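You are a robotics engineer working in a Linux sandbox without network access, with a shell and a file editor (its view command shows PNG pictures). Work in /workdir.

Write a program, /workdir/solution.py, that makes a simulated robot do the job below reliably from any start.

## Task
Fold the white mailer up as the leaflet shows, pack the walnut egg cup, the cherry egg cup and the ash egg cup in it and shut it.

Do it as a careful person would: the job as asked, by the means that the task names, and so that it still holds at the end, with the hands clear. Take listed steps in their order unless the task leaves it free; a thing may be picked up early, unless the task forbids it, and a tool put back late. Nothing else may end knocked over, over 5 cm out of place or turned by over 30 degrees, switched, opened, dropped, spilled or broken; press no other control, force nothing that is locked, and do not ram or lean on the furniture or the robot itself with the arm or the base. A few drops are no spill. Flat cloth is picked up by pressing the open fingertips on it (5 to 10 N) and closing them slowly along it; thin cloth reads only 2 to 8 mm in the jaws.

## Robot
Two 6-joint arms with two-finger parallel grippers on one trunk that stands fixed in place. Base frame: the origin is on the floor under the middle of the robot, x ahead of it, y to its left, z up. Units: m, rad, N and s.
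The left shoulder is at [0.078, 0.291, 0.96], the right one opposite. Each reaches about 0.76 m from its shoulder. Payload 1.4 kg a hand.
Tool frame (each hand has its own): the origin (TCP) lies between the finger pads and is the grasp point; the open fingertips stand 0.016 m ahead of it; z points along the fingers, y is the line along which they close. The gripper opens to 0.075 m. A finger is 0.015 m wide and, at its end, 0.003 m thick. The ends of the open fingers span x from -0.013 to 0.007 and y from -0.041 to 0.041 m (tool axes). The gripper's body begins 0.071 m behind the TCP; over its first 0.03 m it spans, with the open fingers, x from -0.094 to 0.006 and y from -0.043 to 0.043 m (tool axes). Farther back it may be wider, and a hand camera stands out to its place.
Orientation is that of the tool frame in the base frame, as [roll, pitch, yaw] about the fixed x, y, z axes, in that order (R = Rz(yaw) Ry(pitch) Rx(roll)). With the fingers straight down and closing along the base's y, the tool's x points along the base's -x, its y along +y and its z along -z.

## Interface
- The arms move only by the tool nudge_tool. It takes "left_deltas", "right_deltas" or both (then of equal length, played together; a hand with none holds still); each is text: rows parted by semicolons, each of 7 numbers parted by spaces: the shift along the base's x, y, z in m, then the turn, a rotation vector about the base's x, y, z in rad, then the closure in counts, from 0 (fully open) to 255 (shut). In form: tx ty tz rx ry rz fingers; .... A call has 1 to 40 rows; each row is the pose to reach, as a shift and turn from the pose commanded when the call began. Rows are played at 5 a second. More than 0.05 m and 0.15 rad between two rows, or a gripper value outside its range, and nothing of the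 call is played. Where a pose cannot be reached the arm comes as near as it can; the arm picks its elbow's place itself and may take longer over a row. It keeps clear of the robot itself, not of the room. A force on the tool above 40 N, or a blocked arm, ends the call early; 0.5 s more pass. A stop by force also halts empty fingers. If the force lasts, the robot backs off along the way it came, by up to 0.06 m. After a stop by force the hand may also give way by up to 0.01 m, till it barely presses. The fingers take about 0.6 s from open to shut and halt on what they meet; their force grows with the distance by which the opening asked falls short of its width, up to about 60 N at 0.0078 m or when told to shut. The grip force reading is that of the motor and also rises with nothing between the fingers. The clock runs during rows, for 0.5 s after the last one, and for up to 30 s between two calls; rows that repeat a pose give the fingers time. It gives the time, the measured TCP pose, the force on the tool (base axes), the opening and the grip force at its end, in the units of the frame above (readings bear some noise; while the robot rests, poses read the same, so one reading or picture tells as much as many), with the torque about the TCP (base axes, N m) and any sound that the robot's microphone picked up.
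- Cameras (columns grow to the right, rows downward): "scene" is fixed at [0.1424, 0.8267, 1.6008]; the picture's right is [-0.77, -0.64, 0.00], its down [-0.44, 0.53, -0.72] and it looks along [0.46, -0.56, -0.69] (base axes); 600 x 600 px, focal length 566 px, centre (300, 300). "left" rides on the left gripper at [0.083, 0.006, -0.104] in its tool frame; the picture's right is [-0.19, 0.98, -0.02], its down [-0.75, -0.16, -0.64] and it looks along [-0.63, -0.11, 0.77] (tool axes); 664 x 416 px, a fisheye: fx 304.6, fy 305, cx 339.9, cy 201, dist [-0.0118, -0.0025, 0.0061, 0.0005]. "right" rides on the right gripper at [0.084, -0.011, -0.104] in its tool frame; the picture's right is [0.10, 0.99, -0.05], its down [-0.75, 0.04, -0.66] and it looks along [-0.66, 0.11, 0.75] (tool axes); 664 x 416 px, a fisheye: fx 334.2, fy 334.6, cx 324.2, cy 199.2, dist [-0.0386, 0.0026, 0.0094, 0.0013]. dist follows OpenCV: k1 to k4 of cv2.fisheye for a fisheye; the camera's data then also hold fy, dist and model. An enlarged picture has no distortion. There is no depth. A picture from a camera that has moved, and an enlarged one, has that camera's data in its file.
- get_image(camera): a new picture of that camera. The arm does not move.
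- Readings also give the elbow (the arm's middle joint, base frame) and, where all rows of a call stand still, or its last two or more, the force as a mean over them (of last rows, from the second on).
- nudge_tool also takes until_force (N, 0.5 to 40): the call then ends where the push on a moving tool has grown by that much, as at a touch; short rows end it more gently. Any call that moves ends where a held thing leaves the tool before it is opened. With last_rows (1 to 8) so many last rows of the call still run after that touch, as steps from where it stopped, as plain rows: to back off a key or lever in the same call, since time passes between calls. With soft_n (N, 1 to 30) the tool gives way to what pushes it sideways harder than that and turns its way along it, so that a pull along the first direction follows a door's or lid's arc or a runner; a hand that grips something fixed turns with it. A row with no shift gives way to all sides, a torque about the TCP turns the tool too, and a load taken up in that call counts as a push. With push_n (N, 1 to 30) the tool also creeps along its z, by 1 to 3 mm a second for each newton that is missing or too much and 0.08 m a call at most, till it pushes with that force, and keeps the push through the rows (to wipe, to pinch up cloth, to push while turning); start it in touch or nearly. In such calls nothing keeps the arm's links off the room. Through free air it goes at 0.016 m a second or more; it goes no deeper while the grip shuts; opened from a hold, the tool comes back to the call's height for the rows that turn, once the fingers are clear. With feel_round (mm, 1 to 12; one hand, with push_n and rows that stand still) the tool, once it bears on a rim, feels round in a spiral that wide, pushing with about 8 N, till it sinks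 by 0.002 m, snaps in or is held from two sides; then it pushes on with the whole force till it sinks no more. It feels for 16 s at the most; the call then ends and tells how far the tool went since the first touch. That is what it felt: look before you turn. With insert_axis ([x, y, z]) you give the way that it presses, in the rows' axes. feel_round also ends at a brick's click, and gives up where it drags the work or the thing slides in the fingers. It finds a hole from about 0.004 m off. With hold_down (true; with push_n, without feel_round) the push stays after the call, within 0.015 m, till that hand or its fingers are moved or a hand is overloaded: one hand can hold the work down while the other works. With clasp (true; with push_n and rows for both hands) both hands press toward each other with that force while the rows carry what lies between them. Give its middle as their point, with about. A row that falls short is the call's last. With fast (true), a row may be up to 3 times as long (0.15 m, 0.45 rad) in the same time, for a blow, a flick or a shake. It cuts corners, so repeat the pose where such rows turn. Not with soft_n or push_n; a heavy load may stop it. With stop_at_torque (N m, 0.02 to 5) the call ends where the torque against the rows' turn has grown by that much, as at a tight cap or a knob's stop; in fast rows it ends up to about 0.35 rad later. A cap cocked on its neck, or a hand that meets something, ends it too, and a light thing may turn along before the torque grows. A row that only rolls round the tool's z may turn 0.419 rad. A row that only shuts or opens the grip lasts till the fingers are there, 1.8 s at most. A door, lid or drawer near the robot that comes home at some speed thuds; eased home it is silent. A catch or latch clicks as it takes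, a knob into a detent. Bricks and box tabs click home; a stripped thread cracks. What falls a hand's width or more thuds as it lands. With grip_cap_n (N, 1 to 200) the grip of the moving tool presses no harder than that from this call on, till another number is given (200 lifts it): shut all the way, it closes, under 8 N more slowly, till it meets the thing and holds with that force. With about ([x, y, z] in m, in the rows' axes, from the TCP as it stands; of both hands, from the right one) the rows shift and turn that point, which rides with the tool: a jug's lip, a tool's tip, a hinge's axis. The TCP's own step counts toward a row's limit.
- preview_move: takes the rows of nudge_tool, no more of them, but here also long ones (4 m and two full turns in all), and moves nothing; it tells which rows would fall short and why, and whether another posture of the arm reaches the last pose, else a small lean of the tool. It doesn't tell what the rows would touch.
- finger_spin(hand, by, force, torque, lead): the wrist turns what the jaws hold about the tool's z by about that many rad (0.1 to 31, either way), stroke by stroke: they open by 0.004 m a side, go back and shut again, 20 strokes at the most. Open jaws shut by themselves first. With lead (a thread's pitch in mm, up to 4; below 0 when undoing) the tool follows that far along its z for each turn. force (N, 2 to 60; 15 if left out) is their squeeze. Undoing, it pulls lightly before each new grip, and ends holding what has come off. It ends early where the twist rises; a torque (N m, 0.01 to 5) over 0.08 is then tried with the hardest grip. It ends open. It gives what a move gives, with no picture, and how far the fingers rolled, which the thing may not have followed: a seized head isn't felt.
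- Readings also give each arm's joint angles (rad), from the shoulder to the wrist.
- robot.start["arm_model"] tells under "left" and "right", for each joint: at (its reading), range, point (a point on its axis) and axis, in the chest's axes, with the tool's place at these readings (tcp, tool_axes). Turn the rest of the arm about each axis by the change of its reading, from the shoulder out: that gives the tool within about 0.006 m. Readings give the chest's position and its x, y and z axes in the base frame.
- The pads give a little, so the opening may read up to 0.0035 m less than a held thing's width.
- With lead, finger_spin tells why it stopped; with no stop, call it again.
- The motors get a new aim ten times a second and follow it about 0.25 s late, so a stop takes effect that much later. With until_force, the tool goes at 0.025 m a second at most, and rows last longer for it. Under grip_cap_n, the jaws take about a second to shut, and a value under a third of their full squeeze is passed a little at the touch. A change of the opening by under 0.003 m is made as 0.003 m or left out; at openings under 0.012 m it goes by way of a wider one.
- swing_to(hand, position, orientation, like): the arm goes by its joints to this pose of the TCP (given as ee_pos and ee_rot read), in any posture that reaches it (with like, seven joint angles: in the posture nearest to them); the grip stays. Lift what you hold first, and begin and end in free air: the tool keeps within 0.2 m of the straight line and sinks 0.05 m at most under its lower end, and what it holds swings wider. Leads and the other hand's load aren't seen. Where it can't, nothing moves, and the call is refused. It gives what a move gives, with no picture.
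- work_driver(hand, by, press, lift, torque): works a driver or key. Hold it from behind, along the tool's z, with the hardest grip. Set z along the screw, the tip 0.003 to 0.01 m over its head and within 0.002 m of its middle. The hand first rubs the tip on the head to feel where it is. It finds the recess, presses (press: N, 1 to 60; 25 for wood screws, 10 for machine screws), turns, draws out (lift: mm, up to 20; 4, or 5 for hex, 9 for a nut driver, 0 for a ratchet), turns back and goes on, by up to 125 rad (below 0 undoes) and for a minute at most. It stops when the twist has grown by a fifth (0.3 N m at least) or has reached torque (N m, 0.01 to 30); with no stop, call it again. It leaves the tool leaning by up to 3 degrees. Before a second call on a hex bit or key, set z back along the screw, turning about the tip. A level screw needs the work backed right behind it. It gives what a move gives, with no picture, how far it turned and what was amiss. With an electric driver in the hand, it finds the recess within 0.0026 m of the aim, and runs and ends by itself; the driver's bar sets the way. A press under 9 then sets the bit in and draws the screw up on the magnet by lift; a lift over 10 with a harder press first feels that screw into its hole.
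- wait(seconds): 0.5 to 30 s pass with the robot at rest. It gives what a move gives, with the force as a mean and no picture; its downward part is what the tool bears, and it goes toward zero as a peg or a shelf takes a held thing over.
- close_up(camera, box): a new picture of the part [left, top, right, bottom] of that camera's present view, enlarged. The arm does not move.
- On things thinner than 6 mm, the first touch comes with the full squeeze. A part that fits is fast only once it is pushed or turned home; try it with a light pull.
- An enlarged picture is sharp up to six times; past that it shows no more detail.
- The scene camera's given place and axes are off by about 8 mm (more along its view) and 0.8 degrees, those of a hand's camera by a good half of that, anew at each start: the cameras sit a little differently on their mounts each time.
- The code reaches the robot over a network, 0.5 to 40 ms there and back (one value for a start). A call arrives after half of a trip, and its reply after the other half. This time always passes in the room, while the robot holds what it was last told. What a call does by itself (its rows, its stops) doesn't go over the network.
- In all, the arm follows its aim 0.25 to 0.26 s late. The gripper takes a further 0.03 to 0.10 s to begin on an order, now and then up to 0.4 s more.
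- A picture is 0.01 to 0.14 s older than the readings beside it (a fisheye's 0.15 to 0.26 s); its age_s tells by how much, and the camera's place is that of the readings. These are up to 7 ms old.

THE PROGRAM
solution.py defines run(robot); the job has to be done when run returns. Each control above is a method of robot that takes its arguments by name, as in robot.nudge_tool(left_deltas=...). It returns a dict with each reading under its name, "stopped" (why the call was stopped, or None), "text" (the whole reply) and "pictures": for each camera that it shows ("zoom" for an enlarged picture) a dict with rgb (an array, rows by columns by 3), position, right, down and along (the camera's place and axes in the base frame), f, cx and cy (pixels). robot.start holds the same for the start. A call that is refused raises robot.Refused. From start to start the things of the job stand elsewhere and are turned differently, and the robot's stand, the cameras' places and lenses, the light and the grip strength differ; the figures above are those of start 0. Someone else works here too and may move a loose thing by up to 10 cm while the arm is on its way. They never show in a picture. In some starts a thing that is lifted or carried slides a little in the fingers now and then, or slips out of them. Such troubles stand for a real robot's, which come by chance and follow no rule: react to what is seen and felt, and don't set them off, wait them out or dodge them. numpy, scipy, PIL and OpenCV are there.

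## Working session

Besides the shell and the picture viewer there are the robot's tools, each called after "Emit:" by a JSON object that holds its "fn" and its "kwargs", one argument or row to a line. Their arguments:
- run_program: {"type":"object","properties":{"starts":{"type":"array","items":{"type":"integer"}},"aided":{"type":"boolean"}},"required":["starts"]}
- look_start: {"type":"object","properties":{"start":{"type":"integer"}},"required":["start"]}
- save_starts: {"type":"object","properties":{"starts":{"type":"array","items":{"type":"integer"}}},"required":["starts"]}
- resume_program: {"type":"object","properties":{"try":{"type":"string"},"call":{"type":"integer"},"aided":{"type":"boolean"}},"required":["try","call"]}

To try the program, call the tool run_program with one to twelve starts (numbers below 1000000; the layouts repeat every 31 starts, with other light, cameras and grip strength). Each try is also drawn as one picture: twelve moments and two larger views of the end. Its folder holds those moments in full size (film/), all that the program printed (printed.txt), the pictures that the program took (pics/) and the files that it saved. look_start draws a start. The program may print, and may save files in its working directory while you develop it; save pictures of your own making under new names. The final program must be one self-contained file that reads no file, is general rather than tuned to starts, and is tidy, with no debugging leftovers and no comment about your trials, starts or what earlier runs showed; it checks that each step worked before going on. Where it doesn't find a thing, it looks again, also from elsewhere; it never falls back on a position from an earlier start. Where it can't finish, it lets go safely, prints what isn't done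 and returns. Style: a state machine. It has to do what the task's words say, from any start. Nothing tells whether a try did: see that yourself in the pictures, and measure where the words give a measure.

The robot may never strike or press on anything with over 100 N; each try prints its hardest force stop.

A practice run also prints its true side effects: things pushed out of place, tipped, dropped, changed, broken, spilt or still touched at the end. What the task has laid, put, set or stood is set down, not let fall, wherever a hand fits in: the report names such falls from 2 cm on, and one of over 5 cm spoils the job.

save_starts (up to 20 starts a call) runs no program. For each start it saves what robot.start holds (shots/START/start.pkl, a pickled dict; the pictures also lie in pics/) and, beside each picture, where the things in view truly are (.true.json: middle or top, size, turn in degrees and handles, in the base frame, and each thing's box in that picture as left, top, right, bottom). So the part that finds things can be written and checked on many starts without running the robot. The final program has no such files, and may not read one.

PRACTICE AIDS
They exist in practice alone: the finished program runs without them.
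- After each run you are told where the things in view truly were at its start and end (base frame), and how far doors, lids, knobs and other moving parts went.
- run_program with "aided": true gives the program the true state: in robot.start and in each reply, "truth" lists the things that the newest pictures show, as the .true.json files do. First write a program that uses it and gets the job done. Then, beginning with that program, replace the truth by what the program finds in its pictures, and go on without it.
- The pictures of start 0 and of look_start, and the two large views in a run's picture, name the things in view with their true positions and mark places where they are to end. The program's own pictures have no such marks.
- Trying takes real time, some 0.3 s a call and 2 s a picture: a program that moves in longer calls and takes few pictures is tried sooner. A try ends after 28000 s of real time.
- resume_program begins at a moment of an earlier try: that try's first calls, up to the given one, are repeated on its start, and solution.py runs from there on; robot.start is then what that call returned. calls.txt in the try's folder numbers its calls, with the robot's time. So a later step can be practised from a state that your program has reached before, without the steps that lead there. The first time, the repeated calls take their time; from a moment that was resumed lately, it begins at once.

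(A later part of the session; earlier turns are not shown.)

```bash
cd /workdir && ls && wc -l src/* && ls runs | tail -20
```

```text
__pycache__
dev
dry.sh
dryall.sh
last.sh
log.py
log.sh
mk.sh
pics
res.sh
runs
shots
solution.py
src
start0
tmp
    93 src/10_geom.py
   131 src/20_chain.py
   167 src/30_mailer.py
   273 src/40_view.py
   117 src/45_bench.py
   348 src/50_rig.py
   226 src/60_hands.py
   146 src/65_moves.py
    87 src/68_tasks.py
   209 src/69_porter.py
   335 src/70_job.py
     2 src/90_run.py
  2134 total
042_start13
043_start13
044_start13
045_start13
046_start13
047_start13
048_start13
049_start13
050_start13
051_start13
052_start0
052_start11
052_start14
052_start8
053_start10
053_start4
054_start10
055_start10
056_start4
056_start7
```

```bash
cd /workdir && cat src/70_job.py src/90_run.py
```

```text
# ---------------------------------------------------------------- the job

class Job(Porter):
    """A state machine: each state looks whether its step is done, else works at it once; it gives the next state."""
    STEPS = {"find_mailer": 3, "survey": 4, "clear_cups": 10, "fold_front": 8, "fold_back": 6, "fold_ears": 12,
             "fold_walls": 12, "fold_wings": 12, "fold_tuck": 5, "pack": 12, "shut": 5, "leave": 3}
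    CUP_SPOTS = [(0, 24), (-49, -2), (49, -2)]

    def __init__(self, robot):
        super().__init__(robot)
        self.calibrated, self.packed = set(), []
        self.tries = Counter()

    def work(self, state="find_mailer"):
        troubled = False
        while state != "done":
            self.tries[state] += 1
            if self.tries[state] > self.STEPS[state]:
                return self.give_up(state)
            try:
                if troubled:
                    self.recover()
                state, troubled = getattr(self, state)(), False
            except (Trouble, self.robot.Refused) as trouble:
                print(f"{state}: {trouble}")
                troubled = True
        print("The mailer is folded, packed and shut.")

    def free_hands(self):
        for side in list(self.holding)[::-1]:
            arm = self.arms[side]
            if arm.laden and arm.opening > 20:
                tool = self.taken_from
                self.travel(side, self.posture(side, shifted(tool, 30 * Z), 0), 0)
                self.set_down(side, tool)
            arm.laden = False
            self.let_go(side)
        for side in SIDES * 2:
            with contextlib.suppress(Trouble):
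                self.park(side)

    def recover(self):
        if self.bench:
            self.free_hands()
        if not self.caution:
            self.doubt.update(dict.fromkeys(set().union(*self.rivals), 25))
            self.belief.loosen(8, 4)
            self.inspect("right")
            self.search_cups(3 - len(self.packed))

    def give_up(self, state):
        with contextlib.suppress(Trouble, self.robot.Refused):
            if self.bench:
                self.free_hands()
        steps = list(self.STEPS)
        print("Not done:", ", ".join(step.replace("_", " ") for step in steps[steps.index(state):]))

    def work_frames(self):
        """Places between the arms, with the lid pointing away from the robot."""
        return [self.on_table(y, depth, -90) for y in (40, 80, 0, 115, -40) for depth in (100, 84, 120)]

    def begin(self, task, gap=0, reach=48):
        self.make_room(self.work_frames(), task)
        return self.prepare(task, gap, reach)

    def find_mailer(self):
        for _ in range(2):
            self.belief = Belief()
            view = self.view("scene")
            self.mailer, self.album = Mailer(find_blank(view, range(680, 820, 30))[1]), []
            self.belief.put(self.mailer.frame)
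            fit = self.fit("scene", view)
            self.bench = Bench([view], self.mailer.frame)
            self.free_hands()
        return "survey" if fit else "find_mailer"

    def survey(self):
        for side in SIDES:
            if side not in self.calibrated:
                self.calibrate(side)
                self.calibrated.add(side)
        self.free_hands()
        self.look("scene")
        for view, camera in self.album:
            view.camera = self.mailer.frame @ camera
        self.bench, self.caution = Bench([view for view, _ in self.album], self.mailer.frame), 0
        self.search_cups(3)
        return "clear_cups"

    def calibrate_mount(self, side):
        """Finds the hand camera's true place from its own fingertips, seen against the blank."""
        arm = self.arms[side]
        tips = np.array([[6, s * (OPEN / 2 + 0.8), 16] for s in (-1, 1)])

        def worth(view, q):
            eye = view.camera[:3, 3]
            around = view.project(apply(arm.chain.forward(q)[0], tips))[:, None] + np.mgrid[-50:51:20, -50:51:20].reshape(2, -1).T
            return np.isfinite(cast(self.mailer.placements(), eye, view.rays(around.reshape(-1, 2))).min(0)).mean() \
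                - 0.01 * np.linalg.norm(q - arm.q)

        for _ in range(4):
            self.vantage(side, apply(self.mailer.frame, 20 * Y), worth, (230, 330), 50)
            view = self.view(side)
            pixels = [find_fingertip(view, p) for p in apply(arm.tool(), tips)]
            if all(p is not None for p in pixels):
                fit = least_squares(lambda d: (view.project(apply(arm.tool(), tips - d)) - pixels).ravel(), np.zeros(3))
                if np.abs(fit.fun).max() < 2.5 and np.linalg.norm(fit.x) < 32:
                    arm.mount = shifted(arm.mount, fit.x)
                    view.camera = arm.tool() @ arm.mount
                    return view
        raise Trouble(f"the {side} camera doesn't show the fingertips")

    def calibrate(self, side):
        arm = self.arms[side]
        self.park(OTHER[side])
        good = bool(self.fit(side, self.calibrate_mount(side)))

        def worth(view, q):
            spread = self.belief.expect(side, arm.chain.sensitivity(q), arm.chain.forward(q)[0][:3, 3])[1]
            return np.linalg.slogdet(spread)[1] + min(len(Outline(view, self.mailer).index), 330) / 15

        for _ in range(9):
            self.vantage(side, apply(self.mailer.frame, 20 * Y), worth, (200, 350))
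            good += bool(self.look(side))
            if good == 5:
                return
        raise Trouble(f"the {side} camera doesn't show the mailer")

    def clear_cups(self):
        """Sets the cups aside, where the hands won't meet them while they fold."""
        near = [index for index, foot in enumerate(self.cups) if -335 < foot[1] < 480]
        if not near:
            return "fold_front"
        index = min(near, key=lambda index: self.cups[index][1])
        spots = [self.on_table(y, depth)[:3, 3] for y in (-400, -485, 540) for depth in (70, 155, 240)]
        spots = [spot for spot in spots if self.bench.clearance(spot) > 70
                 and all(np.linalg.norm(spot - foot) > 78 for foot in self.cups if foot is not self.cups[index])]
        foot = self.move_cup(index, sorted(spots, key=lambda spot: np.linalg.norm(spot - self.cups[index])), 20)
        self.cups.append(foot)
        return "clear_cups"

    def fold_front(self):
        angle, side = self.mailer.angles["front"], "right"
        if angle > 84 - max(self.tries["fold_front"] - 4, 0):
            return "fold_back"
        yaw = np.degrees(np.arctan2(-self.bench.inward[0], self.bench.inward[1]))
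        frames = [self.on_table(y, depth, yaw) for y in range(-100, 400, 15) for depth in (88, 80, 96)]
        frames.sort(key=lambda frame: abs(frame[1, 3] - self.mailer.frame[1, 3]) / 20
                    - min(self.leeway(Mailer(frame)), 35) + abs(self.bench.depth(frame[:3, 3]) - 88))
        tasks = [self.fork_task(side)] * int(angle < 30) + [self.front_task(side)]
        self.make_room(frames[:30], *tasks)
        keys = self.prepare(tasks[0])
        if angle < 30:
            self.intend({"front": 56}, 24)
            self.follow(side, keys)
        else:
            self.intend({"front": 86}, 12)
            self.expect({f"{end} front ear": -8 for end in SIDES}, 5)
            self.follow(side, keys)
            self.move(side, keys[-1].way._replace(force=-8 * Z))
            self.wait(20)
            self.follow(side, keys[:3:-1])
        self.inspect(side)
        return "fold_front"

    def fold_back(self):
        side, helper = "right", "left"
        if self.mailer.angles["back"] > 66:
            return "fold_ears"
        taking, swinging = self.back_tasks(side)
        frames = [self.on_table(y, depth, yaw) for yaw in (-110, -100, -120) for depth in (55, 75, 35)
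                  for y in sorted(range(10, 260, 40), key=lambda y: abs(y - self.mailer.frame[1, 3]))]
        self.make_room(frames, taking, swinging)
        keys = self.prepare(taking, 36, 60)
        _, _, press = self.arrange(swinging._replace(options=self.holding[side][:1]))
        if not press:
            raise Trouble("no hand can hold the blank down")
        held = self.arms[helper].aimed()
        self.move(helper, self.rolling(helper, held, taking.roll))
        self.follow(side, keys[:6])
        self.play({helper: self.arms[helper].rows([Way(held)]), side: self.arms[side].rows([keys[6].way])})
        self.intend({"back": 12, "lid": 4, side + " wing": 14}, 5)
        self.hold(helper, swinging.brace, press)
        self.expect({"back": 77}, 25)
        self.expect({"lid": -20, side + " wing": -5}, 9)
        self.follow(side, keys[7:12])
        self.wait(15)
        self.follow(side, keys[12:13])
        self.inspect(side)
        return "fold_back"

    def fold_ears(self):
        for side, wall in itertools.product(SIDES, ("front", "back")):
            name = f"{side} {wall} ear"
            if self.mailer.angles[name] < 80:
                keys = self.begin(self.ear_task(side, wall), 0, 70)
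                self.intend({name: 90}, 36)
                self.follow(side, keys)
                self.wait(10)
                self.follow(side, keys[:3:-1])
                self.inspect(side, "back")
                return "fold_ears"
        return "fold_walls"

    def fold_walls(self):
        if len(self.seated) == 2:
            return "fold_wings"
        side = "left" if "right" in self.seated else "right"
        outer, top, inner = (self.mailer.angles[name] for name in side_wall(side))
        if outer > 78 and top + inner > 160:
            self.tries[side + " wall"] += 1
            (self.press_wall if self.tries[side + " wall"] % 2 else self.pinch_wall)(side)
        elif self.seated or 85 < self.mailer.angles["front"] < 95:
            self.wipe_wall(side)
        else:
            self.set_front(OTHER[side])
            return "fold_walls"
        if self.heard.count("click") >= 2:
            self.seated.add(side)
            self.expect(side_wall(side) | {f"{side} {wall} ear": 90 for wall in ("front", "back")}, 0.3)
            self.rivals = []
        self.inspect(side, "front", "back")
        return "fold_walls"

    def set_front(self, side):
        keys = self.begin(self.upright_task(side, 92), 36)
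        self.intend({"front": 88}, 6)
        self.follow(side, keys)
        self.wait(10)
        self.inspect(side)

    def wipe_wall(self, side):
        task, helper = self.wall_task(side, not self.seated), OTHER[side]
        keys = self.begin(task, 24, 80)
        held, push = self.arms[helper].aimed(), self.arms[helper].push
        self.heard, self.tries[side + " wall"] = "", 0
        self.rivals = [{}, side_wall(side, 50, 40, 45)]
        self.intend(side_wall(side), 12)
        self.doubt[side + " top"] = 1
        self.follow(side, keys[:2])
        self.move(helper, self.rolling(helper, held, task.roll))
        self.follow(side, keys[2:4])
        self.move(helper, Way(held), Way(held, force=push))
        self.follow(side, keys[4:])
        self.rock_wall(side)

    def pinch_wall(self, side):
        self.follow(side, self.begin(self.straddle_task(side), 24, 80))
        self.rock_wall(side)

    def rock_wall(self, side):
        """The jaws close gently on the doubled wall and rock it inward, which leads the tabs into their slots."""
        tool = self.arms[side].tool()
        for gap in (12, 8.5):
            self.move(side, *[Way(tool, gap)] * 4)
        self.move(side, *[Way(tool)] * 4, grip_cap_n=5)
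        self.park(OTHER[side])
        tool = self.arms[side].tool()
        for tilt in (4, 8, 12, 0, 12, 0):
            rocked = about(apply(tool, TIP), turn(self.mailer.frame[:3, 1], -SIGN[side] * tilt))
            self.move(side, Way(rocked @ tool, force=-4 * Z))
        self.belief.loosen(8, 2)

    def press_wall(self, side):
        keys = self.begin(self.seat_task(side), 0, 10)
        self.follow(side, keys + keys[1::-1])

    def fold_wings(self):
        for side in SIDES:
            name = side + " wing"
            if self.mailer.angles[name] < 42:
                self.twist(side, self.wing_task(side), name)
            elif self.mailer.angles[name] < 86:
                self.tries[name] += 1
                keys = self.begin(self.squeeze_task(side, min(148 + 6 * self.tries[name], 166)), 0, 50)
                self.intend({name: 92}, 14)
                self.follow(side, keys[:6])
                self.wait(10)
                self.follow(side, keys[6:-1])
                self.inspect(side, "lid")
            else:
                continue
            return "fold_wings"
        return "fold_tuck"

    def twist(self, side, task, name):
        keys = self.begin(task, 32)
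        self.intend({"lid": keys[-1].mailer.angles["lid"]}, 12)
        self.intend({name: 58}, 22)
        self.follow(side, keys[:-2])
        self.wait(5)
        self.follow(side, keys[-2:-1])
        self.inspect(side)

    def fold_tuck(self):
        if self.mailer.angles["tuck"] > 50:
            return "pack"
        self.twist("right", self.tuck_task("right"), "tuck")
        return "fold_tuck"

    def pack(self):
        if len(self.packed) == 3:
            return "shut"
        if not self.packed:
            self.make_room(self.work_frames(), self.shut_task("left"))
        index = max(range(len(self.cups)), key=lambda index: self.cups[index][1])
        loose = len(self.cups) - 1
        self.cups += [apply(self.mailer.frame, foot) for foot in self.packed]
        foot = self.move_cup(index, [apply(self.mailer.frame, [*self.CUP_SPOTS[len(self.packed)], CARD])], 72)
        self.packed.append(apply(invert(self.mailer.frame), foot))
        self.cups = self.cups[:loose]
        return "pack"

    def shut(self):
        side = "left"
        if self.mailer.angles["lid"] > 86:
            return "leave"
        keys = self.begin(self.shut_task(side), OPEN, 30)
        self.follow(side, keys[:5])
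        self.park(OTHER[side])
        self.intend({"lid": 90}, 25)
        self.expect({"tuck": 90, "left wing": 90, "right wing": 90}, 5)
        self.follow(side, keys[5:])
        self.wait(15)
        tool = self.arms[side].tool()
        self.move(side, Way(tool, OPEN), Way(shifted(tool, 70 * Z), OPEN))
        self.inspect(side)
        return "shut"

    def leave(self):
        for side in SIDES:
            self.park(side)
        return "done"


def run(robot):
    Job(robot).work()
```

```bash
cd /workdir && cat src/69_porter.py
```

```text
# ---------------------------------------------------------------- moving things about

class Porter(Tasks):
    """Brings the mailer to where a task has room, and finds and carries the cups."""
    DRAG_SPOTS = [(0, 248), (0, 170), (0, 85), (0, -72)] + mirrored([(103, 185), (176, 0), (118, 0), (112, 82), (112, -72)])

    def leeway(self, mailer, shifts=np.zeros(3)):
        """How far a mailer stays from the things on the table and from tipping over its edge."""
        points = place(mailer.placements(), EDGE_PANEL[::4], EDGE_POINT[::4]) + shifts[..., None, :]
        free = self.bench.clearance(points)
        for foot in self.cups:
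            free = np.minimum(free, np.linalg.norm((points - foot)[..., :2], axis=-1) - 30)
        return np.minimum(free.min(-1), self.bench.depth(points.mean(-2)) - 50)

    def best_place(self, frames, tasks):
        """The first of the frames in which all tasks have room, else the roomiest; and its margin."""
        mailer, best = self.mailer, (self.TIGHT, None)
        for frame in frames:
            self.mailer, margin = Mailer(frame, mailer.angles), 99
            if frame is mailer.frame or self.leeway(self.mailer) > 12:
                for task in tasks:
                    margin = min(margin, self.arrange(task).margin) if margin > best[0] else margin
                best = (margin, frame) if margin > best[0] else best
                if best[0] > (1 if frame is mailer.frame else 3):
                    break
        self.mailer = mailer
        return best

    def path(self, goal):
        """Frames in which the mailer passes the things on the table on its way to a goal."""
        start, frames, aside = self.mailer.frame, [], np.zeros(3)
        middle = apply(invert(start), place(self.mailer.placements(), EDGE_PANEL, EDGE_POINT).mean(0))
        shift, angle = apply(goal, middle) - apply(start, middle), np.degrees(difference(goal, start)[5])
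        count = int(np.ceil(max(abs(angle) / 6, np.linalg.norm(shift) / 15, 1)))
        shifts = level(np.mgrid[-160:161:8, -160:161:8].reshape(2, -1).T, 0)
        ends = [self.leeway(Mailer(frame, self.mailer.angles)) for frame in (start, goal)]
        for k in range(1, count):
            frame = shifted(about(apply(start, middle), turn(Z, angle * k / count)) @ start, shift * k / count)
            need = min(20, ends[0] + 5 * k, ends[1] + 5 * (count - k))
            lack = np.maximum(need - self.leeway(Mailer(frame, self.mailer.angles), shifts), 0)
            aside = shifts[np.argmin(8 * lack + np.linalg.norm(shifts - aside * (1 - 1 / (count - k + 1)), axis=1))]
            frames.append(shifted(frame, aside))
        return frames + [goal]

    def on_table(self, y, depth, yaw=0.0):
        """The frame that lies a depth behind the table's edge."""
        x = (depth - self.bench.depth(y * Y)) / self.bench.inward[0]
        return pose([x, y, self.mailer.frame[2, 3]], turn(Z, yaw))

    def make_room(self, frames, *tasks):
        """Moves the mailer toward one of the frames until the tasks have room."""
        goal = self.best_place([self.mailer.frame, *frames], tasks)[1]
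        for _ in range(14):
            if goal is None:
                raise Trouble("there is no place for the next fold")
            if np.linalg.norm(difference(goal, self.mailer.frame) * [1, 1, 0, 0, 0, 150]) < 7:
                return
            self.inspect(self.drag(self.path(goal)) if self.mailer.angles["front"] < 30 else self.carry(self.path(goal)))
            if self.best_place([self.mailer.frame], tasks)[0] > 1:
                return
        raise Trouble("the mailer doesn't get to its place")

    def drag_plans(self, frames):
        """Plans for both hands, pressing far apart, that slide the blank through the frames; or None."""
        plans = [[plan for spot in self.DRAG_SPOTS
                  for plan in self.plans(side, functools.partial(self.dragging, side, frames), [(spot, 15), (spot, 30)])
                  if plan.margin > 2] for side in SIDES]
        pairs = [(np.linalg.norm(np.subtract(a.option[0], b.option[0])), a, b) for a, b in itertools.product(*plans)]
        for apart, left, right in sorted(pairs, key=lambda pair: -pair[0]):
            if apart > 220 and all(ball_gap(a, b) > 20 for a, b in zip(left.swept, right.swept)):
                return dict(zip(SIDES, (left, right)))
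        return None

    def drag(self, frames):
        """Both hands slide the flat blank through as many of the frames as they can; gives a hand that is free."""
        for count in (10, 7, 5, 3, 2, 1):
            way = [self.mailer.frame] + frames[:count]
            plans = self.drag_plans(way)
            if plans:
                break
        else:
            raise Trouble("the hands can't slide the blank")
        if ball_gap(self.arms["right"].balls(), plans["left"].swept[0]) < 30 or "right" in self.holding:
            self.park("right")
        for side in SIDES:
            self.let_go(side)
            self.travel(side, plans[side].q, 0)
        ways = {side: [key.way for key in self.dragging(side, way, *plans[side].option)] for side in SIDES}
        self.holding = {side: (None, 0, 60) for side in SIDES}
        self.play({side: self.arms[side].rows(ways[side][:4]) for side in SIDES})
        self.play({side: self.arms[side].rows(ways[side][4:], 2) for side in SIDES})
        lags = {side: apply(ways[side][-1].pose, TIP) - apply(self.arms[side].tool(), TIP) for side in SIDES}
        self.play({side: self.arms[side].rows([ways[side][-1]._replace(pose=shifted(ways[side][-1].pose, lag * [1, 1, 0]))], 2)
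                   for side, lag in lags.items()})
        self.rests_at(way[-1], 15, 6)
        self.play({side: arm.rows([Way(arm.tool(), force=arm.push), Way(arm.tool())], 2) for side, arm in self.arms.items()})
        for side in SIDES:
            self.let_go(side)
        return "right"

    def carry(self, frames):
        """A hand carries the mailer by its front wall through as many of the frames as it can; gives that hand."""
        for share, side in itertools.product((1, 0.6, 0.3), SIDES[::-1]):
            way = frames[:int(np.ceil(share * len(frames)))]
            task = self.carry_task(side, way)
            if self.arrange(task).margin > 0:
                keys = self.prepare(task, 36)
                self.follow(side, keys[:-1])
                self.rests_at(way[-1], 6, 3)
                return side
        raise Trouble("no hand can carry the mailer")

    def search_cups(self, count):
        """Looks over the table, first where cups were last seen, until so many stand outside the mailer."""
        likely = np.mean([foot[1] for foot in self.cups] or [self.mailer.frame[1, 3] - 330])
        cells = np.array([self.on_table(y, depth)[:3, 3] for y in range(-700, 600, 40) for depth in range(20, 400, 40)])
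        unseen = np.exp(-np.abs(cells[:, 1] - likely) / 200 - self.bench.depth(cells) / 400) * (self.bench.clearance(cells) > 10)
        neighbours = np.linalg.norm(cells[:, None] - cells, axis=2) < 130

        def shown(view):
            rims = cells[:, None] + [[x, y, CUP_HEIGHT] for x in (-20, 20) for y in (-20, 20)]
            return view.shows(rims).all(1) & (unit(view.camera[:3, 3] - cells)[:, 2] > 0.7)

        self.cups = []
        for _ in range(10):
            if len(self.cups) == count:
                return
            target = cells[np.argmax(neighbours @ unseen)]
            side = "left" if target[1] > 200 else "right"
            try:
                self.vantage(side, target, lambda view, q: unseen @ shown(view), (260, 360))
            except Trouble:
                unseen *= np.linalg.norm(cells - target, axis=1) > 100
                continue
            view = self.view(side)
            unseen *= np.where(shown(view), 0.08, 1)
            for foot in self.cups_near(view, target, 300):
                if not self.mailer.holds(foot) and all(np.linalg.norm(foot - known) > 32 for known in self.cups):
                    self.cups = (self.cups + [foot])[:count]
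        raise Trouble(f"only {len(self.cups)} of {count} egg cups were found")

    def cups_near(self, view, point, reach):
        found = find_cups([view], self.bench, point - reach - 30, point + reach + 30)
        return [foot for clearness, foot in found if clearness > 0.53 and np.linalg.norm((foot - point)[:2]) < reach]

    def cup_plans(self, side, foot, spots):
        """The roomiest way to take up a cup and set it on one of the spots, the hand leaning the same at both."""
        best, rolls = Team(-99, None, None), sorted(range(0, 360, 15), key=lambda roll: abs(roll - 180))
        for lean in (12, 24, 36, 0, 48):
            for take in self.plans(side, self.gripping, [(foot, roll, lean, OPEN) for roll in rolls]):
                for put in self.plans(side, self.gripping, [(spot, roll, lean, 56) for spot in spots for roll in rolls]):
                    best = max(best, Team(min(take.margin, put.margin), take, put), key=lambda team: team.margin)
            if best.margin > 5:
                break
        return best

    def move_cup(self, index, spots, lift):
        """Carries a cup, lifted by so much, to one of the spots; gives where it was seen to stand then."""
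        foot = self.cups.pop(index)
        for side in SIDES[::-1]:
            margin, take, put = self.cup_plans(side, foot, spots)
            if margin > self.TIGHT:
                break
        else:
            raise Trouble("an egg cup is out of reach")
        arm, spot = self.arms[side], put.option[0]
        self.park(OTHER[side])
        self.let_go(side)
        self.travel(side, take.q, OPEN)
        self.settle(side)
        keys = self.gripping(self.sight_cup(side, foot), *take.option[1:])
        self.holding[side], self.taken_from = (None, OPEN, 60), keys[-1].way.pose
        self.follow(side, keys)
        self.move(side, Way(keys[-1].way.pose))
        self.check_grip(side)
        self.move(side, Way(shifted(keys[-1].way.pose, lift * Z)))
        self.check_grip(side)
        tool = self.gripping(*put.option)[-1].way.pose
        self.travel(side, arm.chain.inverse(shifted(tool, lift * Z), put.q)[0], 0)
        self.settle(side)
        if self.mailer.holds(spot):
            frame = self.mailer.frame
            self.approach(side, arm.aim, 0)
            tool, spot = self.mailer.frame @ invert(frame) @ tool, apply(self.mailer.frame @ invert(frame), spot)
        self.check_grip(side)
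        self.set_down(side, tool)
        return self.sight_cup(side, spot)

    def sight_cup(self, side, foot):
        for seen in self.cups_near(self.view(side), foot, 20):
            return seen
        raise Trouble("an egg cup isn't where it should be")

    def check_grip(self, side):
        arm = self.arms[side]
        arm.laden = 28 < arm.opening < 50
        if not arm.laden:
            raise Trouble("no egg cup is in the jaws")

    def set_down(self, side, tool):
        arm = self.arms[side]
        self.move(side, Way(shifted(tool, 15 * Z), pace=10), Way(tool, pace=5), Way(tool, force=-3 * Z))
        tool, gap = arm.tool(), arm.opening + 14
        self.move(side, Way(tool), Way(tool, gap), Way(tool, gap), Way(tool @ pose(-20 * Z), gap), Way(shifted(tool, 70 * Z), gap),
                  Way(shifted(tool, 70 * Z), OPEN))
        arm.laden = False
        del self.holding[side]
```

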